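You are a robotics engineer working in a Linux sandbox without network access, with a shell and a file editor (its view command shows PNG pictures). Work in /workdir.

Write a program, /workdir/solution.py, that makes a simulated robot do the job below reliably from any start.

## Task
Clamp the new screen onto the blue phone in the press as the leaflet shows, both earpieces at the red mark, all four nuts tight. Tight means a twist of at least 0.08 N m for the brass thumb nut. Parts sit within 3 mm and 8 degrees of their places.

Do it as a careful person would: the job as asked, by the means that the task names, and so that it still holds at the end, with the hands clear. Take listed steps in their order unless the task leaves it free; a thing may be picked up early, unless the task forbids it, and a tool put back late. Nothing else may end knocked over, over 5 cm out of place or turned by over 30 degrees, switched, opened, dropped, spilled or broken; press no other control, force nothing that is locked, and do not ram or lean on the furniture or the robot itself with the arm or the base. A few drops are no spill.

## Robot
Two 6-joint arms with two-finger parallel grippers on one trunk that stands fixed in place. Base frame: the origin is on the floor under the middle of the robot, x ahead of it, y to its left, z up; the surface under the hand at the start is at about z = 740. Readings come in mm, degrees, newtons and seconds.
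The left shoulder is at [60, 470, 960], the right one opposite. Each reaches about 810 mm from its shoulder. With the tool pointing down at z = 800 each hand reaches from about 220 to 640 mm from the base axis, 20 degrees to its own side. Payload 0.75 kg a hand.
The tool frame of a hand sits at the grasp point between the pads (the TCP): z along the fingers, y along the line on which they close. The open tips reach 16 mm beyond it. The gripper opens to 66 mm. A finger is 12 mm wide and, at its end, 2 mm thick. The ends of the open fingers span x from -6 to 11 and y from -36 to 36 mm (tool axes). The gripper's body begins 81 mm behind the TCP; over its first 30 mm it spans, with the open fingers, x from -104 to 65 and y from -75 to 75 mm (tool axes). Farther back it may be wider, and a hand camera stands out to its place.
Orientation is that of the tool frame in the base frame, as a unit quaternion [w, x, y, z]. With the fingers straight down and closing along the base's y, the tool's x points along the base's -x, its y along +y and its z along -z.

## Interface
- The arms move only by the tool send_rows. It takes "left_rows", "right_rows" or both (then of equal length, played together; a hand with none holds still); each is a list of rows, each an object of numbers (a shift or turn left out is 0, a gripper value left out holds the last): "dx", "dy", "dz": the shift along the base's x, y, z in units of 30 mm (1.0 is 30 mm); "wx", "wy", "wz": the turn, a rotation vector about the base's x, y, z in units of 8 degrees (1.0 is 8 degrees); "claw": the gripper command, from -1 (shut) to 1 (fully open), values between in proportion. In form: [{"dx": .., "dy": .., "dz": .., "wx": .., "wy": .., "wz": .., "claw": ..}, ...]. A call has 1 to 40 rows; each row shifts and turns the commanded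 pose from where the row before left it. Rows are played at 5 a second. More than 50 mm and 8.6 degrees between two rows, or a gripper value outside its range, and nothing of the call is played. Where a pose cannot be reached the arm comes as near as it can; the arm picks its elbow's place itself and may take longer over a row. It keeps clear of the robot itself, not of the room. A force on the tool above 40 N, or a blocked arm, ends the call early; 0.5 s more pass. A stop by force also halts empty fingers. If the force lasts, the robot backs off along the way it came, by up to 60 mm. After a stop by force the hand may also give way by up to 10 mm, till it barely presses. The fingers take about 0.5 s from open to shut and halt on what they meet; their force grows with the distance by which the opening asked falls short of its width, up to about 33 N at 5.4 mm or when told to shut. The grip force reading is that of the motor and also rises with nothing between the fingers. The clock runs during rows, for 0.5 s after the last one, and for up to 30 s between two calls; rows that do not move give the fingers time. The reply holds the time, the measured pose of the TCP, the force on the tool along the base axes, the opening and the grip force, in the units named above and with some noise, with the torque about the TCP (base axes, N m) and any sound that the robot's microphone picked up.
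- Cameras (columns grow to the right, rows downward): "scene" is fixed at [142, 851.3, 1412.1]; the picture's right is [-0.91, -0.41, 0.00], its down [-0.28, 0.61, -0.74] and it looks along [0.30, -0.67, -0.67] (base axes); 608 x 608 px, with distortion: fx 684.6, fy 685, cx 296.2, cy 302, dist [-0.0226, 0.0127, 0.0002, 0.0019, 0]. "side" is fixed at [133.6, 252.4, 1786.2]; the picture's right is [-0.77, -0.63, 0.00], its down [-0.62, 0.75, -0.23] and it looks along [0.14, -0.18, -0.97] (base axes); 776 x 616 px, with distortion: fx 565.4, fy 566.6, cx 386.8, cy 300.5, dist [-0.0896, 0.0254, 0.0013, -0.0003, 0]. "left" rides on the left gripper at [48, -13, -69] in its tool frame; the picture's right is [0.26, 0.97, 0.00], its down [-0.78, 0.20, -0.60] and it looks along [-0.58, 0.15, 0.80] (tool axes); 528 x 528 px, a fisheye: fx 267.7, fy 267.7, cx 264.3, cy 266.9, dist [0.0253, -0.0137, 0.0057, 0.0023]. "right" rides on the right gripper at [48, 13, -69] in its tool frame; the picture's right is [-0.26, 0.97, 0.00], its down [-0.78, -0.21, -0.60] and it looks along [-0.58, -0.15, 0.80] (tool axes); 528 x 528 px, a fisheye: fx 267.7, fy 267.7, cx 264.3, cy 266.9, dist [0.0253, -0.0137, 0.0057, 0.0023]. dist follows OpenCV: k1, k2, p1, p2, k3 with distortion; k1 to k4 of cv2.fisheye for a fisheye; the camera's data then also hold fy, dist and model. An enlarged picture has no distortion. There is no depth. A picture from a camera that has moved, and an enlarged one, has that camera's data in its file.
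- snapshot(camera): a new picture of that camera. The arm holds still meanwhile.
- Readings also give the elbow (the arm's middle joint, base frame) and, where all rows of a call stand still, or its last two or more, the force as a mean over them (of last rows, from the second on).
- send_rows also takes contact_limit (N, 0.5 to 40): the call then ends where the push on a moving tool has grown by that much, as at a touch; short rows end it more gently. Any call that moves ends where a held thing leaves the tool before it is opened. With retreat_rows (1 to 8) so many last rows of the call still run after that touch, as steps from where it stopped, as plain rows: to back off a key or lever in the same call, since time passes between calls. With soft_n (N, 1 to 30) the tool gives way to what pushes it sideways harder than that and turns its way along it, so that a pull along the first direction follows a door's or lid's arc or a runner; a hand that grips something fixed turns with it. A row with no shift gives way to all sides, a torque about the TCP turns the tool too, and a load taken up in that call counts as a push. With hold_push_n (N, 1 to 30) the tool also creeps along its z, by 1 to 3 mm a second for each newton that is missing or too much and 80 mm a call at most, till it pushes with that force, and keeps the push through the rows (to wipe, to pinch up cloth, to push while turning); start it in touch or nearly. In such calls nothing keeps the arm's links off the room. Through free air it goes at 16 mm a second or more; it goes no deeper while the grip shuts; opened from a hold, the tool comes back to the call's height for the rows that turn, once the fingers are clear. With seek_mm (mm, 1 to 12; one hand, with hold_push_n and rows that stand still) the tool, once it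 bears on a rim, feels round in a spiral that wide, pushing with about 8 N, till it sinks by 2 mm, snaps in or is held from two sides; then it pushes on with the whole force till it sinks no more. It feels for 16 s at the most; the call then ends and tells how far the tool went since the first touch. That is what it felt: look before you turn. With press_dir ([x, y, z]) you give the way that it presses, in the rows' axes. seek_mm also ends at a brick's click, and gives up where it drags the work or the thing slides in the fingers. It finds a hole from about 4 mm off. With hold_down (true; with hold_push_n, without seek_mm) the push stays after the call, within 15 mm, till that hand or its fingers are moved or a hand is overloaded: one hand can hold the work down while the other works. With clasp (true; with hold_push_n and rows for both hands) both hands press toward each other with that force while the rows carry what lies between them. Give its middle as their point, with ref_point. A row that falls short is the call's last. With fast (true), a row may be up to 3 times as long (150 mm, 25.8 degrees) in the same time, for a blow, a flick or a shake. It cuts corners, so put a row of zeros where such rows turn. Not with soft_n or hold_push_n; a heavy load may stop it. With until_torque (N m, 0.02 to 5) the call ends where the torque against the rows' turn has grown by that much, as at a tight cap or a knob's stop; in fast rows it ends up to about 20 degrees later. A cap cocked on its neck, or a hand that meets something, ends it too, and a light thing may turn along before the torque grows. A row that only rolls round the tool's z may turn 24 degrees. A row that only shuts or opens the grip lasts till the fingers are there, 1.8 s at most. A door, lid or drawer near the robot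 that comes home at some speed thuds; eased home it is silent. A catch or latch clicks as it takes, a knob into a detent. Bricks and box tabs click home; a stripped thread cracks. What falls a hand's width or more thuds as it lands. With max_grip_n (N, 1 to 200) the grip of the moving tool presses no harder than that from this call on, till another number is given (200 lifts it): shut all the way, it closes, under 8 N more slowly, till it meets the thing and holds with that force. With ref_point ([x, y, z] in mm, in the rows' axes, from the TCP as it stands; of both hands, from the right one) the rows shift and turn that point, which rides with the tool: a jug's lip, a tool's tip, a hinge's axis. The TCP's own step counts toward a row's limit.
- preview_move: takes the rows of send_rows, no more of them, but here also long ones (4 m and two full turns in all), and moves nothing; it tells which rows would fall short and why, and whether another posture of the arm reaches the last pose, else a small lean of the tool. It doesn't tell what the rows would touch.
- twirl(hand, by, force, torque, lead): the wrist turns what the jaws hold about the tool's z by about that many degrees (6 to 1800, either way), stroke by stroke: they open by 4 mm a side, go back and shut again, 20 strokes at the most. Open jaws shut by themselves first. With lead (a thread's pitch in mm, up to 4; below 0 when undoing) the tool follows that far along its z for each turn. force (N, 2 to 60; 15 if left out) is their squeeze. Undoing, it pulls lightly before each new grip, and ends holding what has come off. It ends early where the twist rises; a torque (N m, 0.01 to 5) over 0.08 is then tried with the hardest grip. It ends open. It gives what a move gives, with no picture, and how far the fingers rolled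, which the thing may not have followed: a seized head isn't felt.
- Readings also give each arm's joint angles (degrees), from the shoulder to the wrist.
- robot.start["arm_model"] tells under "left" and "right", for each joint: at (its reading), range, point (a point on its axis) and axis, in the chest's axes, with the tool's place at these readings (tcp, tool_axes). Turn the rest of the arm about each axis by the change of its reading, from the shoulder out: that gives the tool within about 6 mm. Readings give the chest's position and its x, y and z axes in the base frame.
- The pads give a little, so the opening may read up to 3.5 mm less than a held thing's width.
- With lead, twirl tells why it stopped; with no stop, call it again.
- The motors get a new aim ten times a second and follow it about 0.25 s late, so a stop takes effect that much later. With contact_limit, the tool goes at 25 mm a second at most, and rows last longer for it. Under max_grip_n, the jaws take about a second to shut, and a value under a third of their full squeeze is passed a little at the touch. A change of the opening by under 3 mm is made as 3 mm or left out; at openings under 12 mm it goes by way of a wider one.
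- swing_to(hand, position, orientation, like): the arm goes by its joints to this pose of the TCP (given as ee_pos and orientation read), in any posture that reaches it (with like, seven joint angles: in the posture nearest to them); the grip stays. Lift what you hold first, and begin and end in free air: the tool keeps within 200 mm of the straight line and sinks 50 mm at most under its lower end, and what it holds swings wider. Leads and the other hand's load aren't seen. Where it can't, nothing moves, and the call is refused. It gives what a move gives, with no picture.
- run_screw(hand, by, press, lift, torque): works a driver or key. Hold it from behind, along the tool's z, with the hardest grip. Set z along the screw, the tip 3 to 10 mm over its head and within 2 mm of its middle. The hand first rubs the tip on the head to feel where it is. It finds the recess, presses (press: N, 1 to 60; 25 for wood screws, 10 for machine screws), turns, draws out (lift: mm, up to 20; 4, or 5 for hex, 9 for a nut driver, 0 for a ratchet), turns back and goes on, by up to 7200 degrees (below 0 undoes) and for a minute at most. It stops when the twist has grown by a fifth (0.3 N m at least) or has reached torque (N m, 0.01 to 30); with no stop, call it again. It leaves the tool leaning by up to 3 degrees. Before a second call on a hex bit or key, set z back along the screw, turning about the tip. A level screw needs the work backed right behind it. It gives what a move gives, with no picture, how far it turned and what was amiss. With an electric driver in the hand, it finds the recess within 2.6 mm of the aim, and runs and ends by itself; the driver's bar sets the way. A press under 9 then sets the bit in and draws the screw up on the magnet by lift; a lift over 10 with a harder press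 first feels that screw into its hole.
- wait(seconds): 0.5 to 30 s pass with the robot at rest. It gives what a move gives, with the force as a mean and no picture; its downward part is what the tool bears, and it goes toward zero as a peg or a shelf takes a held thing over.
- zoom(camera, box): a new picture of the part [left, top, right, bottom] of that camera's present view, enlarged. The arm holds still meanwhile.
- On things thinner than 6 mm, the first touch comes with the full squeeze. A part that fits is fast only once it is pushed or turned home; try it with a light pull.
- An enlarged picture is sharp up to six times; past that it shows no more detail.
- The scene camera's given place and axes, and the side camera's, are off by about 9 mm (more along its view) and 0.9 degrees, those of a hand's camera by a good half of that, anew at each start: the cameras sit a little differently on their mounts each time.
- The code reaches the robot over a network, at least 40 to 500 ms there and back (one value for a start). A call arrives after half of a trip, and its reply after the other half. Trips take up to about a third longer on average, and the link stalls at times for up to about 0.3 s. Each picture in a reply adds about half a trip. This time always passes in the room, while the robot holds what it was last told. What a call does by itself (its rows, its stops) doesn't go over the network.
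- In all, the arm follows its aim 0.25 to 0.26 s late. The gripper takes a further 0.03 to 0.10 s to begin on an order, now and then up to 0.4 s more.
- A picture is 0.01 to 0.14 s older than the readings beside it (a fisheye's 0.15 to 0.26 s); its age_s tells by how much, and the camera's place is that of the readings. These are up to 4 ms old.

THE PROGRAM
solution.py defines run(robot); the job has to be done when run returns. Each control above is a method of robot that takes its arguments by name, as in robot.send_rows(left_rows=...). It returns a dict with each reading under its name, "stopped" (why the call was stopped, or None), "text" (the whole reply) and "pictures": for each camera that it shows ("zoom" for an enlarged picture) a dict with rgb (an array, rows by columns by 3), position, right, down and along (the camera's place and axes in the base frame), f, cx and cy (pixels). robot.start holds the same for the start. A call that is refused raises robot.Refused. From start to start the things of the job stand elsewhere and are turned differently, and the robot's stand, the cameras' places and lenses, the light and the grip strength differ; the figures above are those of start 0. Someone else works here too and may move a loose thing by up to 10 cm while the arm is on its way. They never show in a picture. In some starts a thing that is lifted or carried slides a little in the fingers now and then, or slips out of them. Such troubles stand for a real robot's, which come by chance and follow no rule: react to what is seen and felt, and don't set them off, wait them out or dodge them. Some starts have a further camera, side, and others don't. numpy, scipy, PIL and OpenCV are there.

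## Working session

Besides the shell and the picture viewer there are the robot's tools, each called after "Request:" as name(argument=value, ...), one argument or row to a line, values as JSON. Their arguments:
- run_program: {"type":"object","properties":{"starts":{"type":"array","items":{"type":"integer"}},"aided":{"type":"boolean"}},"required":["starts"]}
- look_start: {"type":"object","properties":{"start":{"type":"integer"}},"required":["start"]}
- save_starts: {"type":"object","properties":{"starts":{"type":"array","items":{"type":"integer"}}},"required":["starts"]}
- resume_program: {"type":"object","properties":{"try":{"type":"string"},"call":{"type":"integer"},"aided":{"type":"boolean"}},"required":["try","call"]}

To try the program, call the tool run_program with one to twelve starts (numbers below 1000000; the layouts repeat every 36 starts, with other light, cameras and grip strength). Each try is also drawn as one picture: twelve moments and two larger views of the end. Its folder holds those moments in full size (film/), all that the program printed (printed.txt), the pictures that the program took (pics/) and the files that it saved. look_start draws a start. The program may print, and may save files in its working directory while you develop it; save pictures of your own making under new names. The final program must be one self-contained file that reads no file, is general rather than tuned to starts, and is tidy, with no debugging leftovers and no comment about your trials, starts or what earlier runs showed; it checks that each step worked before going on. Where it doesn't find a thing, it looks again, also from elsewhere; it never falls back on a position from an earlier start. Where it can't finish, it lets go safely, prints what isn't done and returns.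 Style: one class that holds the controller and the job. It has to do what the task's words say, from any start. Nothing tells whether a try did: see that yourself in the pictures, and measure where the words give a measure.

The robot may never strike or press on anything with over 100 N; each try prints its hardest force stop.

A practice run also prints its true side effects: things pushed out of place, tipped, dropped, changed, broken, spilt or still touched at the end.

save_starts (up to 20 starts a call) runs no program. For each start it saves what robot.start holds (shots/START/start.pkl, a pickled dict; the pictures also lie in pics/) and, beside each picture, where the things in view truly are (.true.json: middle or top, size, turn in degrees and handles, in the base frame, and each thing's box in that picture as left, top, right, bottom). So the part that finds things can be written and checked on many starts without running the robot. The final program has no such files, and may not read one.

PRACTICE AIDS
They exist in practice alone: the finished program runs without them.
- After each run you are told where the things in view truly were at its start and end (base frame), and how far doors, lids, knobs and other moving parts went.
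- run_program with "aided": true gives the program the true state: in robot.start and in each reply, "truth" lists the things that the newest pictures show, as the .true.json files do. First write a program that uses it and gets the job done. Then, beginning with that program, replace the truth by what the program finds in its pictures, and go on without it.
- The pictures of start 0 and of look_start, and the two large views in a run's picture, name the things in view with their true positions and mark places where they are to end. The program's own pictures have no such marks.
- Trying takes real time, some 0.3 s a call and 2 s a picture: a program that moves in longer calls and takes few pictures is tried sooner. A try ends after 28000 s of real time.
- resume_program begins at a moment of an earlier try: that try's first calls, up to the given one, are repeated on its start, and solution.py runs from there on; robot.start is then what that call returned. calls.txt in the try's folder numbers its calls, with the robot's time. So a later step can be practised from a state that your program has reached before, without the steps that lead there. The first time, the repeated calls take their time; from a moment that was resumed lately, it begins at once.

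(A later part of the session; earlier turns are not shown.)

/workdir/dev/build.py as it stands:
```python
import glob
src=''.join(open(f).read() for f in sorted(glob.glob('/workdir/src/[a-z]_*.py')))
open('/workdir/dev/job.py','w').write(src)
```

```bash
cd /workdir; cat dev/aid.py; cat dev/mk.sh dev/log.sh dev/trouble.py; ls dev; ls runs | tail -20; df -h . | tail -1
```

```text
"""Development helpers: truth seeds, state pickles."""
import pickle,time,os
from job import *
import job,resource
resource.setrlimit(resource.RLIMIT_DATA,(2200<<20,2200<<20))
np.set_printoptions(precision=2,suppress=True,linewidth=220)
KINDS={'screen press':PRESS,'orange corner stop':STOP,'green rubber pad':GREEN_PAD,'open blue phone':PHONE,'white screen bezel':BEZEL,'new phone screen':SCREEN,'yellow rubber pad':YELLOW_PAD,'pressure plate':PLATE,'red clamp bar':BAR,'brass thumb nut':NUT}
def true_things(tr):
    tr=tr['things'] if isinstance(tr,dict) else tr;out=[]
    for t in tr:
        k=KINDS.get(t['name'])
        if k is None: continue
        x,y,_=t['centre'];z=t['foot_top_z'][0]
        if k is PRESS: P=level(x,y,752,t['yaw']+90)
        elif k is STOP: P=level(x,y,z,t['yaw']+180)@shift(-7,-7)
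        elif k in (BAR,NUT): P=level(x,y,z,t['yaw'])
        else: P=level(x,y,752.5 if abs(z-752.5)<1 else z,t['yaw']+90)
        out.append(Record(kind=k,pose=P,slot=None))
    return out
ALL=[PRESS,STOP,BAR,NUT]+FLATS
class P(pickle.Pickler):
    def persistent_id(s,o):
        for i,k in enumerate(ALL):
            if o is k: return i
class U(pickle.Unpickler):
    def persistent_load(s,i): return ALL[i]
    def find_class(s,m,n): return Record if n in('SimpleNamespace','Record') else super().find_class(m,n)
def save(j,name):
    d={k:v for k,v in j.__dict__.items() if k not in('robot',) and not callable(v)}
    P(open(name+'.pkl','wb')).dump(d);print('SAVED',name,'t',j.now['time_s'],'call',j.calls)
def load(j,path):
    d=U(open(path,'rb')).load()
    if 'time_s' in j.now: assert abs(j.now['time_s']-d['now']['time_s'])<1.0,('wrong call',j.now['time_s'],d['now']['time_s'])
    j.__dict__.update(d)
    for h in j.hands:
        if not hasattr(h,'friction'): h.friction=FRICTION.copy();h.slack=np.zeros(6)
    for t in j.things:
        if not hasattr(t,'slot'): t.slot=inv(j.press.pose)@t.pose if t.seated else None
def xyz(P): return np.r_[P[:3,3],twist(P)[3:]]
def drawfit(pic,shape,pose,others=(),k=1.5):
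    im=cv2.resize(np.ascontiguousarray(pic['rgb'][:,:,::-1]),None,fx=k,fy=k,interpolation=cv2.INTER_CUBIC)
    rim=outline(shape,pose,others)
    if len(rim.points)<2: return im
    miss,rows,scale,strength,seen=find_edges(pic,rim,pose,0.6)
    for p,m,s,sc in zip(project(pic,carry(pose,rim.points)),miss,strength,scale):
        q=(p+0.5)*k-0.5
        if 0<=q[0]<im.shape[1] and 0<=q[1]<im.shape[0]:
            cv2.circle(im,(int(q[0]*16),int(q[1]*16)),18,(0,255,0) if s>0.3 and abs(m)<max(0.9,0.5*sc) else (255,0,255),-1,cv2.LINE_AA,4)
    return im
import inspect
class Dev(ScreenJob):
    n=0;goal=None;verbose=True
    def __init__(self,robot):
        self.calls=0;me=self
        class Proxy:
            start=robot.start;Refused=robot.Refused
            def __getattr__(s,name):
                def f(**k):
                    me.calls+=1;return getattr(robot,name)(**k)
                return f
        super().__init__(Proxy())
    def keep(self,tag):
        self.state_no=getattr(self,'state_no',0)+1;save(self,f'c{self.calls}')
    def make(self,m):
        self.keep('');super().make(m)
    def tighten(self,hand,nut,grip):
        self.keep('');print(f"== t{self.now['time_s']:.0f} tighten",hand.side,xyz(nut.slot)[:3]);super().tighten(hand,nut,grip)
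    def tug(self,pull):
        self.keep('');super().tug(pull)
    def log_step(self,hand,step,felt,slip): self.steps_log.append(f'{felt*100:.0f}/{slip:.1f}')
    def wrench(self,hand,nut,f):
        self.steps_log=[]
        try: r=super().wrench(hand,nut,f)
        finally: print('   steps',' '.join(self.steps_log))
        print(f"   wrench {r} friction {f:.2f} wound {self.wound(hand):.0f}",self.opening(hand));return r
    def spin(self,hand,nut):
        super().spin(hand,nut);print(f"   spin {nut.slot[2,3]:.1f} wound {self.wound(hand):.0f} seen z {nut.pose[2,3]-PRESS_TOP:.1f}",self.opening(hand))
    def find_parts(self,last_seen=None):
        super().find_parts(last_seen)
        if last_seen is not None: print('   found',self.things[-1].kind.name,xyz(self.things[-1].pose).round(1),round(self.things[-1].merit,2))
    def resume(self,path,call=None):
        load(self,path)
        if call: self.calls=call
        steps=ScreenJob.steps(self)
        self.steps=lambda: ([('shift',lambda:self.shift_press([self.press],self.awkwardness))] if all(t.slot is None for t in self.things) else [])+steps[1:]
    def measure(self,hand,pics,shape,guess,spread,others=(),**o):
        seen=super().measure(hand,pics,shape,guess,spread,others,**o)
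        tag=inspect.stack(0)[1].function
        if tag in('scan','<listcomp>','sight_press','knurl'): return seen
        if tag=='<genexpr>':
            if spread[0]>5 : return seen
            tag='aim_at'
        camera=self.camera(hand);name=([k.name for k in ALL if k.shape is shape]+['?'])[0]
        others=[([solid(layers(*finger(self.opening(hand),s))) for s in(-1,1)],inv(hand.mount))]+[(t.kind.shape,inv(camera)@t.pose) for t in others]
        Dev.n+=1;os.makedirs('fits',exist_ok=True)
        im=drawfit(pics[0],shape,seen.pose,others)
        cv2.putText(im,f'{Dev.n} {tag} {name} {seen.share:.2f} t{self.now["time_s"]:.0f}',(5,22),0,0.7,(0,255,255),2)
        cv2.imwrite(f'fits/{Dev.n:03d}.jpg',im,[cv2.IMWRITE_JPEG_QUALITY,85])
        print(f'  [{Dev.n}] t{self.now["time_s"]:.0f} {tag} {name[:6]} {seen.share:.2f}/{seen.hits:.0f}',twist(inv(guess)@seen.place).round(1))
        return seen
    def snap(self,hand,tag,points=None):
        Dev.n+=1;os.makedirs('fits',exist_ok=True)
        pic=self.look(hand) if points is None else self.close_up(hand,points)
        im=cv2.resize(np.ascontiguousarray(pic['rgb'][:,:,::-1]),None,fx=1.5,fy=1.5,interpolation=cv2.INTER_CUBIC)
        cv2.putText(im,f'{Dev.n} {tag}',(5,22),0,0.7,(0,255,255),2);cv2.imwrite(f'fits/{Dev.n:03d}.jpg',im)
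    def aim_at(self,hand,slot):
        Dev.goal=super().aim_at(hand,slot);return Dev.goal
    def let_go(self,hand):
        Dev.goal=None;super().let_go(hand)
    def carry_out(self,m):
        g=m.thing.kind.grips[m.way[1]]
        print(f"== t{self.now['time_s']:.0f}",m.thing.kind.name,'LR'[m.way[0]],'x%.0f'%g.point[0],g.style,'cost %.0f'%m.cost,'from',xyz(m.thing.pose)[[0,1,2,5]].round(),*(('slot',xyz(m.slot)[[0,1,2,5]].round()) if m.slot is not None else ('to',xyz(m.goal)[[0,1,5]].round())))
        super().carry_out(m)
    def shut_jaws(self,hand,f):
        super().shut_jaws(hand,f);print('   shut',self.opening(hand),self.now[hand.side+'_finger_force'])
    def pull(self,hand,path):
        print(f"== t{self.now['time_s']:.0f} pull",hand.side,xyz(path[0])[[0,1,5]],'->',xyz(path[-1])[[0,1,5]]);t=self.tool(hand)
        super().pull(hand,path);print('   pulled',gap(t,self.tool(hand)).round(1),self.opening(hand),f"t{self.now['time_s']:.0f}")
    def sight_press(self,hand,error=3.0):
        r=super().sight_press(hand,error)
        if self.things: print('   sight',r,xyz(self.press.pose)[[0,1,5]])
        return r
def traced(name):
    def f(self,hand,*a,**k):
        r=getattr(ScreenJob,name)(self,hand,*a,**k)
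        if Dev.goal is not None and hand.held and Dev.verbose: print(f'     {name:7s}',twist(inv(Dev.goal)@self.held_at(hand)).round(1),np.round(self.now[hand.side+'_force']))
        return r
    return f
for name in('steer','settle','lower','wiggle'): setattr(Dev,name,traced(name))
def logged_drive(self,hand,waypoints,speed,*a,**k):
    before=self.joints(hand)-hand.offsets;prev=(waypoints[-2]-hand.offsets if len(waypoints)>1 else before);old=hand.aim.copy()
    r=ScreenJob.drive(self,hand,waypoints,speed,*a,**k)
    st=[f.function for f in inspect.stack(0)[1:5]]
    with open('drives.pkl','ab') as f: pickle.dump(dict(t=self.now['time_s'],side=hand.side,before=before,prev=prev,goal=waypoints[-1]-hand.offsets,old=old,aim=hand.aim.copy(),after=self.joints(hand)-hand.offsets,slack=hand.slack.copy(),friction=hand.friction.copy(),who=st,held=hand.held and hand.held.kind.name,speed=speed),f)
    return r
Dev.drive=logged_drive
#!/bin/bash
# mk.sh [RUNDIR STATE [CALL]]
cd /workdir; python3 dev/build.py
if [ -n "$1" ]; then sed "s|#RESUME|j.resume('/workdir/runs/$1/$2.pkl',${3:-None})|" dev/full.py > solution.py; else cp dev/full.py solution.py; fi
#!/bin/bash
# brief log of a run
grep -v '^\s*$' /workdir/runs/$1*/printed.txt | grep -v '^     settle\|^     lower\|^     wiggle\|^     steer\|SAVED\|   shut\|   spin\|^  \[' | cut -c1-${2:-200}
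import sys,glob
for f in sorted(glob.glob(f'/workdir/runs/{sys.argv[1]}*/printed.txt'),key=lambda f:int(f.split('start')[1].split('/')[0])):
    print('#####',f.split('/')[-2]);last=None;fit=''
    for l in open(f):
        l=l.rstrip()
        if l.startswith('=='): last=l;fit=''
        elif l.startswith('  ['): fit=l.split(']')[0].strip()+']'
        elif l.startswith('   found'): print('    ',l.strip())
        elif l and l[0]!=' ' and not l.startswith(('SAVED','The screen is cl')):
            if last and not l.startswith('END'): print(last[3:125]);last=None
            print('  !',l.replace('; looking again','').replace('; the commanded pose is now the measured one','')[:170],fit if not l.startswith('END') else '')
__pycache__
aid.py
build.py
callno.py
core.py
det.py
drives.py
ed.py
fits.py
full.py
geo.py
job.py
lay.py
lib0.py
log.sh
mk.sh
p2.py
p3.py
plot.py
shapes.py
sheet.py
trouble.py
viz.py
042_start7
043_start7
044_start7
045_start0
045_start2
046_start0
047_start0
048_start2
049_start1
049_start10
049_start11
049_start12
049_start13
049_start16
049_start3
049_start4
049_start5
049_start6
049_start8
049_start9
/dev/vda        252G  8.9G   73G  11% /
```

```bash
cd /workdir; python3 dev/trouble.py 049 | cut -c1-190; cat dev/full.py
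```

```text
##### 049_start1
t1818 pull left [ 392.73    6.27 -174.43] -> [417.41  58.92 171.4 ]
  ! the left arm was stopped: stopped in row 3 (left hand): the arm was blocked 
  ! END t 1885.7 calls 1192 cpu 97 rss 167 
##### 049_start3
t671 bezel L x1 (-6.5, 180, 0, 0) cost 18 from [605. 258. 752. 167.] slot [  0.   0.  10. 180.]
  ! Stopped because there is no way to get the screen into the press. Not done: fitting the screen, fitting the yellow pad, fitting the pressure plate, fitting the clamp bars [52]
  ! END t 722.4 calls 419 cpu 68 rss 167 
##### 049_start4
t1863 pull left [416.07  35.66  -6.82] -> [443.6   59.98 -14.53]
  ! the left arm was stopped: stopped in row 4 (left hand): the arm was blocked 
  ! END t 1893.0 calls 1205 cpu 100 rss 167 
##### 049_start5
t687 phone L x-2 (-1.5, 0, 0, 0) cost 35 from [609. 252. 752.   3.] slot [0. 0. 3. 0.]
  ! the left arm was stopped: stopped in row 9 (left hand): the held thing left the tool [41]
     found phone [608.6 252.1 755.3  -0.4   0.6   4.5] 0.92
t2136 pull right [399.7    3.49  -3.55] -> [459.98 -19.07  -8.  ]
  ! the right arm was stopped: stopped in row 3 (right hand): the force on the tool passed its limit at 40 N (the readings are from after the stop) 
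t2175 pull right [426.29  -7.32  -6.74] -> [491.14  -8.37  -8.77]
  ! the right arm was stopped: stopped in row 4 (right hand): the force on the tool passed its limit at 40 N (the readings are from after the stop) 
t2215 pull right [432.35  -4.82  -7.66] -> [497.17  -6.01  -9.95]
  ! the right arm was stopped: stopped in row 4 (right hand): the force on the tool passed its limit at 40 N (the readings are from after the stop) 
t2256 pull left [435.73  -3.51  -8.01] -> [475.62  -4.24  -9.41]
  ! the left arm was stopped: stopped in row 4 (left hand): the force on the tool passed its limit at 40 N (the readings are from after the stop) 
t2305 pull right [446.94  -6.35  -7.24] -> [486.85  -7.01  -8.51]
  ! the right arm was stopped: stopped in row 3 (right hand): the force on the tool passed its limit at 40 N (the readings are from after the stop) 
t2341 pull right [446.88  -6.43  -7.25] -> [486.79  -7.09  -8.52]
  ! the right arm was stopped: stopped in row 4 (right hand): the force on the tool passed its limit at 40 N (the readings are from after the stop) 
t2382 pull right [447.45  -6.16  -7.24] -> [487.36  -6.82  -8.52]
  ! the right arm was stopped: stopped in row 3 (right hand): the force on the tool passed its limit at 40 N (the readings are from after the stop) 
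  ! END t 2461.4 calls 1497 cpu 135 rss 167 
##### 049_start6
t347 pull right [531.53  48.66   0.39] -> [477.6   38.72 -15.67]
  ! the right arm was stopped: stopped in row 4 (right hand): the held thing left the tool 
t390 pull left [520.55  42.12  -5.41] -> [469.4   11.26   6.16]
  ! the left arm was stopped: stopped in row 3 (left hand): the force on the tool passed its limit at 40 N (the readings are from after the stop) 
t813 screen R x1 (0, 180, 0, 0) cost 47 from [ 405. -300.  740.  180.] slot [ 0.  0. 12.  0.]
  ! the right arm was stopped: stopped in row 8 (right hand): the held thing left the tool [57]
     found screen [ 432.5 -262.4  740.    -0.    -0.  -119.4] 0.6
t851 screen R x28 (0, 180, 0, 0) cost 134 from [ 432. -262.  740. -119.] to [ 390. -300.  180.]
  ! the fingers have missed the screen [58]
     found screen [ 431.5 -261.9  740.    -0.    -0.  -122.2] 0.6
t881 screen R x28 (0, 180, 0, 0) cost 134 from [ 431. -262.  740. -122.] to [ 390. -300.  180.]
  ! the fingers have missed the screen [59]
     found screen [ 428.2 -258.4  740.    -0.    -0.  -125.1] 0.58
t912 screen R x28 (0, 180, 0, 0) cost 134 from [ 428. -258.  740. -125.] to [ 390. -300.  180.]
  ! the fingers have missed the screen [60]
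     found screen [ 426.1 -253.   740.    -0.    -0.  -127.7] 0.65
t948 screen R x-28 (0, 180, 0, 0) cost 135 from [ 426. -253.  740. -128.] to [ 405. -300.  180.]
  ! the fingers have missed the screen [61]
     found screen [ 422.6 -251.3  740.    -0.    -0.  -125. ] 0.64
t990 screen R x1 (0, 180, 0, 0) cost 63 from [ 423. -251.  740. -125.] slot [ 0.  0. 12.  0.]
  ! the fingers have missed the screen [62]
  ! Stopped because a screen is not to be found. Not done: fitting the screen, fitting the yellow pad, fitting the pressure plate, fitting the clamp bars, fitting the thumb n [62]
  ! END t 1185.8 calls 714 cpu 123 rss 168 
##### 049_start8
t1110 thumb nut L x0 (3, 270, 0, 0) cost 13 from [270.   0. 740.   0.] slot [30. 44. 48.  0.]
  ! the thumb nut does not go on [119]
     found thumb nut [271.4   4.  740.    0.    0.   -0.4] 1.0
t1316 thumb nut L x0 (3, 270, 0, 0) cost 14 from [271.   4. 740.  -0.] slot [30. 44. 48.  0.]
  ! the thumb nut does not go on [131]
     found thumb nut [269.7   9.1 740.    0.    0.    1.4] 0.99
t1517 thumb nut L x0 (3, 270, 0, 0) cost 13 from [270.   9. 740.   1.] slot [30. 44. 48.  0.]
  ! the thumb nut does not go on [144]
     found thumb nut [268.9  11.4 740.    0.    0.    0.4] 0.99
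t1701 thumb nut L x0 (3, 270, 0, 0) cost 13 from [269.  11. 740.   0.] slot [30. 44. 48.  0.]
  ! the thumb nut does not go on [158]
     found thumb nut [267.3  14.9 740.    0.    0.   -0.5] 0.99
t1899 thumb nut L x0 (3, 270, 0, 0) cost 13 from [267.  15. 740.  -1.] slot [30. 44. 48.  0.]
  ! the thumb nut does not go on [173]
     found thumb nut [265.1  20.7 740.    0.    0.    0.3] 0.99
t2920 pull left [420.66  -1.24  -2.82] -> [439.06   5.34  -4.88]
  ! the left arm was stopped: stopped in row 3 (left hand): the force on the tool passed its limit at 40 N (the readings are from after the stop) 
  ! END t 2948.4 calls 1885 cpu 111 rss 167 
##### 049_start9
t476 phone L x-2 (-1.5, 0, 0, 0) cost 26 from [586. 356. 752.   4.] slot [0. 0. 3. 0.]
  ! the phone sits askew in the fingers [38]
     found phone [587.3 356.2 754.1  -0.9   0.4   3.8] 0.91
t993 clamp bar R x0 (2, 0, 28, 10) cost 136 from [ 331. -286.  740.    4.] slot [-30.   0.  31. -90.]
  ! the right arm does not reach [87]
     found clamp bar [ 331.5 -285.6  740.     0.     0.     4.3] 0.98
t1034 clamp bar R x0 (2, 0, 28, 10) cost 136 from [ 332. -286.  740.    4.] slot [-30.   0.  31. -90.]
  ! the right arm does not reach [89]
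     found clamp bar [ 333.7 -284.2  740.     0.     0.     4.9] 0.99
t1068 clamp bar R x0 (2, 0, 28, 10) cost 136 from [ 334. -284.  740.    5.] slot [-30.   0.  31. -90.]
  ! the right arm does not reach [91]
     found clamp bar [ 333.3 -283.6  740.     0.     0.     5.3] 0.95
t1103 clamp bar R x0 (2, 0, 28, 10) cost 136 from [ 333. -284.  740.    5.] slot [-30.   0.  31. -90.]
  ! the right arm does not reach [93]
     found clamp bar [ 334.7 -283.4  740.     0.     0.     5.6] 0.98
t1144 clamp bar R x0 (2, 0, 28, 10) cost 136 from [ 335. -283.  740.    6.] slot [-30.   0.  31. -90.]
  ! the right arm does not reach [95]
     found clamp bar [ 334.7 -283.6  740.     0.     0.     6. ] 1.0
t1184 clamp bar R x0 (2, 0, 28, 10) cost 136 from [ 335. -284.  740.    6.] slot [-30.   0.  31. -90.]
  ! the right arm does not reach [97]
     found clamp bar [ 333.9 -283.   740.     0.     0.     5.6] 0.99
t1218 clamp bar R x0 (2, 0, 28, 10) cost 136 from [ 334. -283.  740.    6.] slot [-30.   0.  31. -90.]
  ! the right arm does not reach [99]
     found clamp bar [ 333.2 -281.9  740.     0.     0.     6.1] 1.0
t1253 clamp bar R x0 (2, 0, 28, 10) cost 136 from [ 333. -282.  740.    6.] slot [-30.   0.  31. -90.]
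  ! the right arm does not reach [101]
     found clamp bar [ 333.3 -281.5  740.     0.     0.     6. ] 0.98
t1290 clamp bar R x0 (2, 0, 28, 10) cost 136 from [ 333. -282.  740.    6.] slot [-30.   0.  31. -90.]
  ! the right arm does not reach [103]
     found clamp bar [ 334.8 -281.1  740.     0.     0.     6.4] 0.96
t1329 clamp bar R x0 (2, 0, 28, 10) cost 136 from [ 335. -281.  740.    6.] slot [-30.   0.  31. -90.]
  ! the right arm does not reach [105]
     found clamp bar [ 338.4 -280.   740.     0.     0.     7.1] 0.98
t1365 clamp bar R x0 (2, 0, 28, 10) cost 136 from [ 338. -280.  740.    7.] slot [-30.   0.  31. -90.]
  ! the right arm does not reach [107]
     found clamp bar [ 340.7 -280.4  740.     0.     0.     7.4] 0.96
t1400 clamp bar R x0 (2, 0, 28, 10) cost 136 from [ 341. -280.  740.    7.] slot [-30.   0.  31. -90.]
  ! the right arm does not reach [109]
     found clamp bar [ 342.4 -279.9  740.     0.     0.     8.1] 0.99
t1436 clamp bar R x0 (2, 0, 28, 10) cost 136 from [ 342. -280.  740.    8.] slot [-30.   0.  31. -90.]
  ! the right arm does not reach [111]
     found clamp bar [ 342.9 -279.7  740.     0.     0.     8.5] 0.97
t1477 clamp bar R x0 (2, 0, 28, 10) cost 136 from [ 343. -280.  740.    8.] slot [-30.   0.  31. -90.]
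  ! the right arm does not reach [113]
     found clamp bar [ 343.8 -281.3  740.     0.     0.     9. ] 0.99
t1515 clamp bar R x0 (2, 0, 28, 10) cost 136 from [ 344. -281.  740.    9.] slot [-30.   0.  31. -90.]
  ! the right arm does not reach [115]
     found clamp bar [ 343.2 -282.   740.     0.     0.     9.3] 0.97
t1551 clamp bar R x0 (2, 0, 28, 10) cost 136 from [ 343. -282.  740.    9.] slot [-30.   0.  31. -90.]
  ! the right arm does not reach [117]
     found clamp bar [ 347.1 -281.4  740.     0.     0.     9.3] 0.97
t1586 clamp bar R x0 (2, 0, 28, 10) cost 136 from [ 347. -281.  740.    9.] slot [-30.   0.  31. -90.]
  ! the right arm does not reach [119]
     found clamp bar [ 348.7 -282.4  740.     0.     0.     9.5] 0.99
t1628 clamp bar R x0 (2, 0, 28, 10) cost 136 from [ 349. -282.  740.    9.] slot [-30.   0.  31. -90.]
  ! the right arm does not reach [121]
     found clamp bar [ 348.9 -282.2  740.     0.     0.     9.9] 0.97
t1664 clamp bar R x0 (2, 0, 28, 10) cost 136 from [ 349. -282.  740.   10.] slot [-30.   0.  31. -90.]
  ! the right arm does not reach [123]
     found clamp bar [ 349.2 -282.6  740.     0.     0.    10. ] 0.99
  ! Stopped because the clamp bar cannot be fitted. Not done: fitting the clamp bars, fitting the thumb nuts, tightening the nuts, putting the press back. [123]
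  ! END t 1703.7 calls 1093 cpu 141 rss 174 
##### 049_start10
  ! END t 1757.7 calls 1119 cpu 96 rss 167 
##### 049_start11
t330 corner stop R x4 (7, 0, 0, 0) cost 13 from [270. -90. 740. 120.] slot [-70. -38.   0.   0.]
  ! the corner stop is not where it was [8]
     found corner stop [269.6 -29.8 740.    0.    0.  115.8] 0.82
t1942 pull left [399.45  15.78  -0.82] -> [407.16  32.     3.51]
  ! the left arm was stopped: stopped in row 2 (left hand): the arm was blocked 
t2120 pull left [399.89  53.33   0.06] -> [413.98  40.97   3.45]
  ! the left arm was stopped: stopped in row 4 (left hand): the force on the tool passed its limit at 40 N (the readings are from after the stop) 
  ! END t 2145.1 calls 1368 cpu 107 rss 170 
##### 049_start12
t235 corner stop L x4 (7, 180, 0, 0) cost 13 from [353. 200. 740. 148.] slot [-70. -38.   0.   0.]
  ! the corner stop has slipped [5]
     found corner stop [354.3 201.1 740.    0.    0.  149. ] 0.87
t963 thumb nut R x-0 (3, 90, 0, 0) cost 10 from [ 300. -171.  740.   -0.] slot [ 30. -44.  48.   0.]
  ! the thumb nut is not where it was [81]
     found thumb nut [ 344.2 -217.9  740.     0.     0.     0.2] 0.99
t1469 tighten left [-30.  44.  48.]
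  ! the left arm was stopped: stopped in row 2 (left hand): the held thing left the tool [125]
     found thumb nut [381.9  61.  796.1   0.6  -3.2   0.6] 0.93
  ! END t 2112.8 calls 1199 cpu 89 rss 174 
##### 049_start13
t174 corner stop L x4 (7, 180, 0, 0) cost 47 from [447.  96. 740. 106.] to [480. 150.  90.]
  ! the corner stop is not where it was [1]
     found corner stop [402.8 142.1 740.    0.    0.  105.5] 0.89
t297 pull right [540.62 -19.98  -0.52] -> [491.82  10.62 -14.14]
  ! the right arm was stopped: stopped in row 1 (right hand): the held thing left the tool 
t334 pull right [541.06 -20.15  -0.06] -> [492.09  10.49 -13.52]
  ! the right arm was stopped: stopped in row 4 (right hand): the arm was blocked 
t876 screen R x22 (-6.5, 0, -28, 0) cost 111 from [ 626. -169.  752.  -16.] slot [ 0.  0. 12.  0.]
  ! the screen does not go between the stops [64]
     found screen [ 627.7 -168.2  750.3   -0.7   -0.2  -15.1] 0.97
t978 screen R x22 (-6.5, 0, -28, 0) cost 113 from [ 628. -168.  750.  -15.] slot [ 0.  0. 12.  0.]
  ! the screen does not go between the stops [73]
     found screen [ 626.6 -168.8  750.3   -0.8   -0.6  -14.4] 0.98
t1092 screen R x22 (-6.5, 0, -28, 0) cost 111 from [ 627. -169.  750.  -14.] slot [ 0.  0. 12.  0.]
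  ! the screen does not go between the stops [82]
     found screen [ 628.1 -171.1  750.1   -0.8   -0.7  -14. ] 0.99
t1190 screen R x22 (-6.5, 0, -28, 0) cost 110 from [ 628. -171.  750.  -14.] slot [ 0.  0. 12.  0.]
  ! the screen does not go between the stops [91]
     found screen [ 628.9 -171.3  750.1   -0.6   -0.4  -13.5] 0.98
t2510 pull right [396.82   9.37   9.47] -> [456.49 -11.7    2.16]
  ! the right arm was stopped: stopped in row 5 (right hand): the arm was blocked 
t2558 pull right [445.5  -14.17   3.37] -> [510.47 -13.64   4.38]
  ! the right arm was stopped: stopped in row 3 (right hand): the force on the tool passed its limit at 40 N (the readings are from after the stop) 
t2596 pull right [445.02 -14.55   3.42] -> [485.   -14.28   2.89]
  ! the right arm was stopped: stopped in row 3 (right hand): the force on the tool passed its limit at 40 N (the readings are from after the stop) 
t2680 pull left [485.46 -29.55   7.47] -> [513.99  -4.43   1.41]
  ! the left arm was stopped: stopped in row 2 (left hand): the arm was blocked 
t2723 pull left [485.43 -29.33   7.12] -> [513.94  -4.23   1.02]
  ! the left arm was stopped: stopped in row 3 (left hand): the arm was blocked 
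t2789 pull right [486.12 -25.32   5.28] -> [523.18 -11.56   2.3 ]
  ! the right arm was stopped: stopped in row 2 (right hand): the force on the tool passed its limit at 40 N (the readings are from after the stop) 
t2829 pull right [492.19 -21.07   4.43] -> [510.72 -14.2    2.93]
  ! the right arm was stopped: stopped in row 3 (right hand): the force on the tool passed its limit at 40 N (the readings are from after the stop) 
t2868 pull right [494.21 -18.55   3.81] -> [508.17 -30.81   7.42]
  ! the right arm was stopped: stopped in row 2 (right hand): the arm was blocked 
t2922 pull left [495.12 -20.14   4.64] -> [502.87  -3.88   0.4 ]
  ! the left arm was stopped: stopped in row 2 (left hand): the arm was blocked 
  ! END t 2998.6 calls 1845 cpu 196 rss 169 
##### 049_start16
t368 corner stop L x7 (7, 270, 0, 0) cost 17 from [404. 389. 740.  78.] slot [-70.  38.   0. -90.]
  ! the corner stop is not where it was [17]
     found corner stop [420.  296.3 740.    0.    0.   74.7] 0.68
t1647 tighten left [30. 44. 48.]
  ! the nut is not on its post [151]
     found thumb nut [522.9 152.4 792.   -0.3  -9.3  -1. ] 0.9
t1827 thumb nut L x-2 (3, 60, 0, 0) cost 14 from [523. 152. 792.  -1.] slot [30. 44. 48.  0.]
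  ! the left arm was stopped: stopped in row 9 (left hand): the held thing left the tool [165]
     found thumb nut [512.7 170.2 792.6  10.3  -4.2  -0.6] 0.92
t1874 tighten left [30. 44. 48.]
  ! the left arm was stopped: stopped in row 2 (left hand): the held thing left the tool [172]
     found thumb nut [510.1 170.9 794.5  -2.7  -4.4  -0.2] 0.98
t1950 thumb nut L x-0 (3, 90, 0, 0) cost 10 from [510. 171. 794.  -0.] slot [30. 44. 48.  0.]
  ! the left arm was stopped: stopped in row 9 (left hand): the held thing left the tool [186]
     found thumb nut [497.7 185.4 795.    1.6   0.2  -0.1] 0.99
t2018 thumb nut L x-0 (3, 90, 0, 0) cost 10 from [498. 185. 795.  -0.] slot [30. 44. 48.  0.]
  ! the left arm was stopped: stopped in row 7 (left hand): the held thing left the tool [200]
     found thumb nut [480.9 199.7 794.8   1.8   1.5   0. ] 0.98
t2084 thumb nut L x-0 (3, 90, 0, 0) cost 10 from [481. 200. 795.   0.] slot [30. 44. 48.  0.]
  ! the left arm was stopped: stopped in row 6 (left hand): the held thing left the tool [214]
     found thumb nut [464.9 210.8 794.6   1.   -0.2  -0.3] 0.97
t2205 pull left [447.33 160.25  14.62] -> [492.35 120.67   2.27]
  ! the left arm was stopped: stopped in row 4 (left hand): the force on the tool passed its limit at 40 N (the readings are from after the stop) 
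t2246 pull left [449.29 158.59  13.3 ] -> [494.46 118.94   1.15]
  ! the left arm was stopped: stopped in row 4 (left hand): the force on the tool passed its limit at 40 N (the readings are from after the stop) 
t2284 pull left [455.09 153.46  11.76] -> [479.37 100.99  -2.82]
  ! the left arm was stopped: stopped in row 3 (left hand): the force on the tool passed its limit at 40 N (the readings are from after the stop) 
t2318 pull left [455.17 153.23  11.74] -> [479.46 100.76  -2.83]
  ! the left arm was stopped: stopped in row 4 (left hand): the force on the tool passed its limit at 40 N (the readings are from after the stop) 
t2360 pull left [462.41 142.82   6.81] -> [476.77 110.58  16.02]
  ! the left arm was stopped: stopped in row 3 (left hand): the force on the tool passed its limit at 40 N (the readings are from after the stop) 
  ! END t 2434.8 calls 1668 cpu 178 rss 170 
import sys; sys.path.insert(0,'/workdir/dev')
from aid import *
def run(robot):
    j=Dev(robot)
    #RESUME
    try: j.work()
    except Exception:
        import traceback;traceback.print_exc(file=sys.stdout)
    print('END t',j.now['time_s'],'calls',j.calls,'cpu',round(time.process_time()),'rss',resource.getrusage(0).ru_maxrss>>10)
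    print('\n'*3000)
```

```bash
cd /workdir; for s in 1 4 5 8 10 11 12 13 16; do echo "## $s"; grep -h "steps\|wrench" runs/049_start$s/printed.txt | cut -c1-200; done
```

```text
## 1
   steps 8/0.4 4/-2.6 11/-2.8 -1/-2.1 3/-0.0 6/0.2 11/0.9 11/-1.8 10/0.7 10/0.8 9/0.6 10/1.2 -3/0.0 -2/0.6 8/0.6 5/4.5 -1/-0.3 5/1.3 -1/-0.3 3/-2.1 7/-1.5 16/-4.0 21/0.1 21/-3.8 8/-4.6 13/-3.0
   wrench True friction 0.10 wound 120 22.4
   steps 6/0.1 11/0.3 4/-0.0 4/-0.1 5/-0.1 1/-0.1 7/0.0 11/0.1 1/0.1 2/0.2 8/-0.1 1/-0.1 6/-0.2 9/0.0 7/0.2 7/-2.2 16/-0.5 20/-0.6 16/-1.3 24/4.6 25/-4.1 14/-4.1
   wrench True friction 0.07 wound 126 22.7
   steps 7/0.0 4/1.4 11/-0.2 5/0.2 9/-0.6 1/0.2 9/0.9 3/0.1 9/1.1 6/-0.9 5/2.4 2/3.5 3/-1.8 5/3.2 6/-2.6 7/-3.2 4/-0.2 9/0.9 -2/-4.4 4/-1.1 8/-1.3 22/-3.2 21/-3.8 17/-4.8
   wrench True friction 0.10 wound 101 23.0
   steps 4/0.2 3/0.3 1/0.1 6/0.2 3/-0.1 2/-0.2 8/0.3 2/0.2 7/0.1 7/0.3 7/0.5 6/-1.2 6/-0.0 3/0.1 6/-0.3 8/-0.3 19/-1.6 14/0.5 20/0.9 21/4.8 22/-4.5 -0/-4.2
   wrench True friction 0.08 wound 137 22.7
## 4
   steps 1/0.3 6/0.2 7/0.3 -0/0.2 3/-0.0 5/-0.2 6/-0.4 3/0.1 8/-0.1 4/0.7 1/-0.8 5/0.2 4/-0.3 4/-0.5 -2/-0.2 4/-0.1 11/-0.3 16/-0.3 30/0.4 35/4.4 30/-4.2 7/-4.3
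   wrench True friction 0.13 wound 137 22.6
   steps 3/-0.4 4/0.2 3/1.1 7/0.1 8/-0.7 5/-0.0 8/-0.3 9/0.0 8/0.8 -1/-1.0 4/-0.0 -2/0.0 2/-0.4 -1/0.1 11/-0.1 11/-0.7 16/0.2 39/-0.9 25/3.8 5/-4.3 7/-4.2
   wrench True friction 0.13 wound 122 21.1
   steps 7/0.1 4/-0.3 4/-0.5 1/-0.1 -1/-0.2 1/0.3 3/-0.3 2/-0.0 6/-0.2 8/0.9 7/-0.3 5/0.2 6/-0.2 2/-0.5 6/0.6 5/-0.4 8/-0.7 12/1.2 23/2.5 32/-3.9 24/-4.2
   wrench True friction 0.12 wound 122 22.4
   steps 5/0.1 1/-0.1 3/-0.1 10/-0.1 11/0.1 3/-0.2 0/-0.3 2/0.0 4/0.0 5/0.4 2/-0.6 0/0.5 -1/0.1 5/-0.5 -2/-0.5 4/-0.4 5/1.1 16/-0.2 34/1.9 33/-4.2 19/-4.4
   wrench True friction 0.12 wound 122 22.4
## 5
   steps 5/-0.7 -1/-0.0 -2/0.9 6/0.2 10/-0.1 3/0.0 0/-0.1 1/-0.3 0/0.4 3/0.9 3/-0.0 8/0.3 2/-1.0 3/0.2 -2/0.5 0/-0.9 -1/1.1 3/-4.1 2/1.5 3/-1.3 13/0.9 19/-2.7 15/-1.8
   wrench False friction 0.12 wound 152 22.5
   steps 19/-0.3 10/-3.5 19/-2.9 22/-3.9
   wrench True friction 0.12 wound -133 22.8
   steps -2/-1.4 4/1.2 3/-2.0 6/-0.2 7/0.1 -2/0.4 2/-0.3 2/0.8 2/0.6 3/0.6 2/1.2 4/-1.5 7/-0.6 6/1.1 5/1.0 5/-0.3 3/-1.9 -0/1.8 5/1.3 0/1.7 5/-3.7 16/0.5 12/-1.4 17/-5.0
   wrench False friction 0.13 wound 156 22.5
   steps 5/-4.1 13/-3.3 14/5.0
   wrench True friction 0.13 wound -148 22.8
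   steps 9/0.3 3/-0.4 7/-0.0 5/0.2 7/0.7 12/-0.6 8/-0.0 8/0.0 6/0.1 -3/0.4 3/-0.0 3/0.0 -2/-0.0 8/0.4 0/-0.2 0/0.1 16/-1.8 15/-0.4 18/-3.6 18/-4.0 19/-4.1
   wrench True friction 0.10 wound 111 22.5
   steps 5/0.2 5/-0.1 3/-0.0 3/0.1 6/0.2 7/-0.3 4/-0.1 5/-0.2 8/0.1 3/0.1 5/-0.3 4/-0.1 5/0.1 4/0.1 1/0.1 5/-1.0 15/0.0 21/2.3 17/-4.4 13/-4.6
   wrench True friction 0.13 wound 107 22.5
## 8
   steps -0/-0.2 6/0.1 1/0.5 3/0.2 4/-0.1 1/-0.0 2/-0.0 1/-0.2 3/0.2 5/0.1 1/-0.0 8/-0.2 3/-4.9 2/-4.5 3/-0.2 1/-3.3 -2/2.7 6/0.1 3/-0.2 16/0.2 30/-0.8 6/4.9 18/-3.4 14/-4.2
   wrench True friction 0.14 wound 123 20.8
   steps 10/-0.0 6/-0.7 -0/0.7 6/1.4 2/-1.2 6/-0.0 3/0.2 5/-0.2 8/-0.0 7/1.3 6/-1.0 -2/0.1 3/-0.1 1/-0.6 9/0.1 4/0.0 7/2.0 4/1.2 6/-0.4 3/-1.8 -1/-1.7 10/4.3 15/0.7
   wrench False friction 0.11 wound 152 22.8
   steps 18/0.8 23/-1.6 28/-3.6 35/-2.8 11/-2.9
   wrench True friction 0.11 wound -118 22.5
   steps 1/-0.2 4/0.5 -6/-0.1 6/-0.0 9/-0.0 9/-0.0 3/0.0 6/0.1 7/-0.0 3/0.1 7/-0.2 6/0.0 8/0.2 6/-0.2 3/-0.0 8/-1.1 10/1.1 14/0.6 14/-0.3 26/-4.9 19/-3.8 12/-4.4
   wrench True friction 0.09 wound 137 22.5
   steps 5/-0.4 4/-0.3 3/0.1 6/0.2 6/0.2 8/-0.2 3/-0.0 -1/0.4 2/-0.5 3/-0.0 7/0.8 7/-2.1 7/-1.7 -0/1.4 5/0.6 4/-1.4 11/-0.2 19/-0.5 26/0.1 30/4.9 33/-3.9 34/-4.0
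   wrench True friction 0.07 wound 126 22.8
## 10
   steps 3/-0.4 4/0.4 5/0.3 11/0.1 4/-0.7 5/-0.9 3/0.6 8/-1.0 7/0.7 4/0.4 3/-1.1 7/4.9 5/-2.2 4/-0.3 4/3.4 6/2.9 5/-1.4 -2/1.9 3/-0.1 8/-0.8 9/-0.8 19/-2.9 23/-1.4 23/-2.5 17/-4.2 25/-3.3
   wrench True friction 0.10 wound 131 22.5
   steps -5/-0.1 -1/-2.1 -2/0.5 2/3.5 3/-0.0 2/-0.7 5/-0.6 1/0.8 -5/0.6 3/-0.9 -1/0.7 -4/0.5 2/-1.3 -4/-4.2 -2/-1.1 -1/2.7 3/-3.1 -2/0.9 -4/0.5 0/2.8 0/-3.4 -2/1.9 1/4.8 2/-0.9 9/-1.1 31/2.6 21/-4.3 1
   wrench True friction 0.12 wound 128 22.7
   steps 10/-0.0 7/0.2 6/0.1 5/0.0 6/0.0 6/0.0 8/-0.0 7/0.3 6/-0.2 8/0.5 7/0.0 7/-0.9 10/1.1 5/-0.4 8/-0.7 12/0.5 6/-1.4 10/1.0 5/-0.2 17/-0.0 19/-0.7 36/-1.7
   wrench False friction 0.07 wound 159 22.7
   steps 38/-2.6 33/-4.1 12/-4.3
   wrench True friction 0.09 wound -148 22.5
   steps 3/-0.4 9/0.6 9/0.1 9/0.2 7/0.2 4/0.1 10/0.1 7/0.2 8/0.3 1/0.6 10/-0.3 5/-0.4 4/0.8 4/-0.6 3/0.3 10/-1.5 8/0.2 17/1.8 20/0.2 16/0.1 27/-5.0 22/-3.3 22/-4.6
   wrench True friction 0.09 wound 141 22.5
## 11
   steps 3/0.3 1/-0.3 5/-0.0 1/-0.1 5/-0.0 3/-0.1 10/-0.3 2/-0.2 2/0.0 3/0.7 6/-0.4 3/-1.3 1/0.9 3/-0.1 4/-0.6 5/-0.7 16/-3.8 17/-0.2 11/3.6 17/-4.0 15/-4.6
   wrench True friction 0.10 wound 111 22.4
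   steps -1/-0.4 -3/0.3 6/0.6 2/0.2 -3/0.4 -2/0.1 9/0.2 -2/0.8 3/1.5 4/-0.2 7/0.3 4/-1.9 -2/0.8 9/-1.6 4/-1.7 9/0.6 13/-1.2 21/-4.0 11/4.8 10/1.0 28/-4.1 10/1.4 6/4.2 4/4.7 3/-3.2
   wrench False friction 0.12 wound 138 20.8
   steps 11/-3.8 11/-4.4 11/-3.2
   wrench True friction 0.12 wound -148 22.8
   steps 2/-0.2 7/0.2 4/0.1 6/0.3 5/-0.5 4/0.4 5/-0.1 4/0.1 2/0.2 8/0.3 1/0.1 -1/-0.1 7/0.0 4/0.2 2/0.3 3/-0.3 0/-0.2 -2/0.1 5/-0.6 3/0.7 4/0.2 0/-0.6
   wrench False friction 0.11 wound 159 22.4
   steps 7/-0.3 4/0.2 3/0.1 4/0.8 5/-0.4 5/0.0 3/0.1 3/-0.2 4/0.4 5/0.5 4/0.1 5/-0.1 7/-0.0 4/0.6 3/0.1 6/-0.2 2/-0.5 0/0.2 -3/-1.1 6/1.1 5/0.3 6/-0.7
   wrench False friction 0.11 wound 159 22.4
   steps 0/0.0 -3/-0.1 2/-0.1 0/0.1 4/-0.3 3/0.5 4/-0.2 0/-0.3 2/0.4 5/0.3 5/-0.1 4/0.1 10/0.2 5/-0.3 5/0.6 3/-0.4 22/-1.1 17/3.4 15/-4.8 7/-4.3
   wrench True friction 0.11 wound 107 22.4
   steps -1/0.0 0/-0.1 1/0.7 4/-0.2 3/0.4 6/-0.8 9/-0.2 8/0.0 7/-0.1 8/0.0 0/-0.5 -2/-0.2 3/-0.4 3/-0.3 7/0.1 4/-0.3 5/-0.5 17/-2.1 18/-1.2 22/-4.7 10/-4.5 12/-3.4
   wrench True friction 0.11 wound 126 22.4
## 12
   steps 5/0.1 1/0.3 1/1.3 3/-1.0 -3/1.3 2/0.6 -4/-0.6 0/0.4 -1/-0.8 4/1.2 3/1.4 2/0.3 3/-0.6 3/-1.8 2/-0.7 8/-0.8 13/-2.8 16/-0.0 23/0.3 13/2.5 0/4.6 9/-2.1 15/-3.0 16/3.7
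   wrench True friction 0.12 wound 134 20.7
   steps -3/-0.1 -1/1.2 -1/0.6 -2/-0.3 7/0.2 9/0.3 1/0.4 8/0.2 2/0.6 -3/1.1 -1/0.5 1/-0.1 0/-1.4 6/4.5 -1/-2.4 -5/-0.4 -2/1.4 13/2.1 13/3.2 10/-0.9 17/-1.2
   steps 5/-3.2 6/-4.1 10/-2.8 12/-0.9 8/-3.0 17/-3.7 6/-4.5
   wrench True friction 0.15 wound -121 21.9
   steps 6/0.7 -0/3.7 10/-0.9 7/-0.2 10/-0.2 11/0.5 10/0.2 10/0.5 8/-1.4 7/2.5 2/0.3 4/-0.2 2/0.3 4/3.5 6/1.1 6/-0.5 4/-2.6 8/3.8 11/-0.1 18/4.8 17/0.6 16/4.2 19/-3.8 28/-4.2
   wrench True friction 0.07 wound 101 23.0
   steps 1/-0.4 5/0.1 5/0.3 3/0.3 1/0.3 10/0.2 -2/0.1 8/0.1 9/0.2 2/0.7 2/0.3 9/-0.2 -1/-0.2 3/0.1 6/0.1 2/-0.9 5/-2.3 4/1.6 3/1.0 14/-1.2 19/-0.0 15/-1.5 31/-5.0
   wrench False friction 0.10 wound 163 23.0
   steps 19/-3.2 14/-4.1 5/-4.5
   wrench True friction 0.10 wound -148 22.5
## 13
   steps 3/0.9 1/1.5 3/0.6 4/-0.2 3/-0.5 9/0.1 4/0.2 3/-3.0 4/-0.9 -1/0.6 9/-0.7 7/-0.6 7/-0.2 -1/-0.3 3/0.0 3/-1.1 6/-0.0 0/-1.6 9/-0.6 12/-3.4 22/-2.7 23/-4.1
   wrench True friction 0.10 wound 126 22.8
   steps 4/-0.4 0/0.9 6/-0.4 10/0.8 3/0.1 4/0.1 -0/0.1 6/0.2 5/0.6 -0/0.0 -1/-1.0 1/-0.4 2/0.8 -4/-0.8 -2/0.3 1/-1.6 2/0.5 13/1.9 18/-0.8 10/3.6 16/-4.5 23/-4.5
   wrench True friction 0.11 wound 126 22.8
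   steps 7/0.5 4/0.0 4/0.0 2/0.3 6/-1.0 5/0.4 5/0.3 5/-0.2 6/0.4 7/-1.3 6/-0.8 4/0.1 0/0.8 7/-4.4 10/-1.2 2/1.6 5/-1.0 5/0.0 10/-0.7 13/-1.0 19/-4.5 18/-3.5 16/-3.7
   wrench True friction 0.09 wound 141 22.8
   steps 3/0.1 4/-0.8 11/-0.2 -1/-0.3 9/-0.2 10/-0.1 7/-0.1 2/0.3 -0/0.0 6/-0.6 8/-0.5 1/-0.2 -0/-0.8 3/0.3 4/-0.2 9/-0.8 10/-0.9 15/-2.7 24/-3.4 14/-4.9
   wrench True friction 0.11 wound 107 22.6
## 16
   steps 9/-0.2 10/0.5 1/-0.1 10/0.0 -1/-0.1 10/-0.4 16/-0.0 9/-0.1 8/0.0 7/0.1 4/0.2 5/-0.3 6/0.1 10/0.0 9/-0.3 6/0.1 8/-0.2 6/0.3 9/0.2 15/-0.2 22/-0.1 36/-3.6
   wrench False friction 0.07 wound 159 22.4
   steps 35/-2.9 34/-3.9 18/5.0
   wrench True friction 0.07 wound -148 22.4
   steps -1/0.2 4/-0.1 -0/-0.1 3/0.0 9/-0.1 8/-0.1 9/0.1 7/-0.0 7/-0.1 -0/-0.2 1/0.4 1/-0.1 6/-0.4 5/0.1 0/0.1 1/-0.2 7/-0.4 -4/0.2 4/0.3 9/-0.3 16/-0.3 24/-1.3
   wrench False friction 0.11 wound 159 22.4
   steps 26/-2.5 18/-4.7 21/-3.8
   wrench True friction 0.11 wound -148 22.2
   steps -2/0.4 1/0.4 1/0.2 1/-0.2 3/-0.1 5/-0.0 6/0.2 -1/0.0 1/0.5 -2/0.6 -1/0.8 2/-0.1 2/0.0 2/0.9 -1/-1.1 -2/0.6 -1/-0.6 -0/0.8 -0/1.0 11/-2.1 10/0.1 30/4.1 22/-4.6
   wrench False friction 0.12 wound 152 22.2
   steps 24/-2.8 36/-3.5 40/-4.0
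   wrench True friction 0.10 wound -148 22.6
   steps 2/0.1 7/-0.0 8/-0.6 -3/0.7 9/0.3 10/0.2 7/-0.1 9/-0.1 7/0.1 5/-0.3 6/0.0 8/-3.7 4/0.7 4/-0.6 4/2.9 2/-0.2 7/-0.3 11/-0.8 15/-2.4 13/-2.2 14/-1.2 4/-1.2 2/3.5
   wrench False friction 0.10 wound 130 19.6
   steps 12/-0.9 16/-1.1 32/-1.2
   steps 21/-0.1 17/-4.3 9/-4.4 23/-3.7
   wrench True friction 0.07 wound -133 22.4
```

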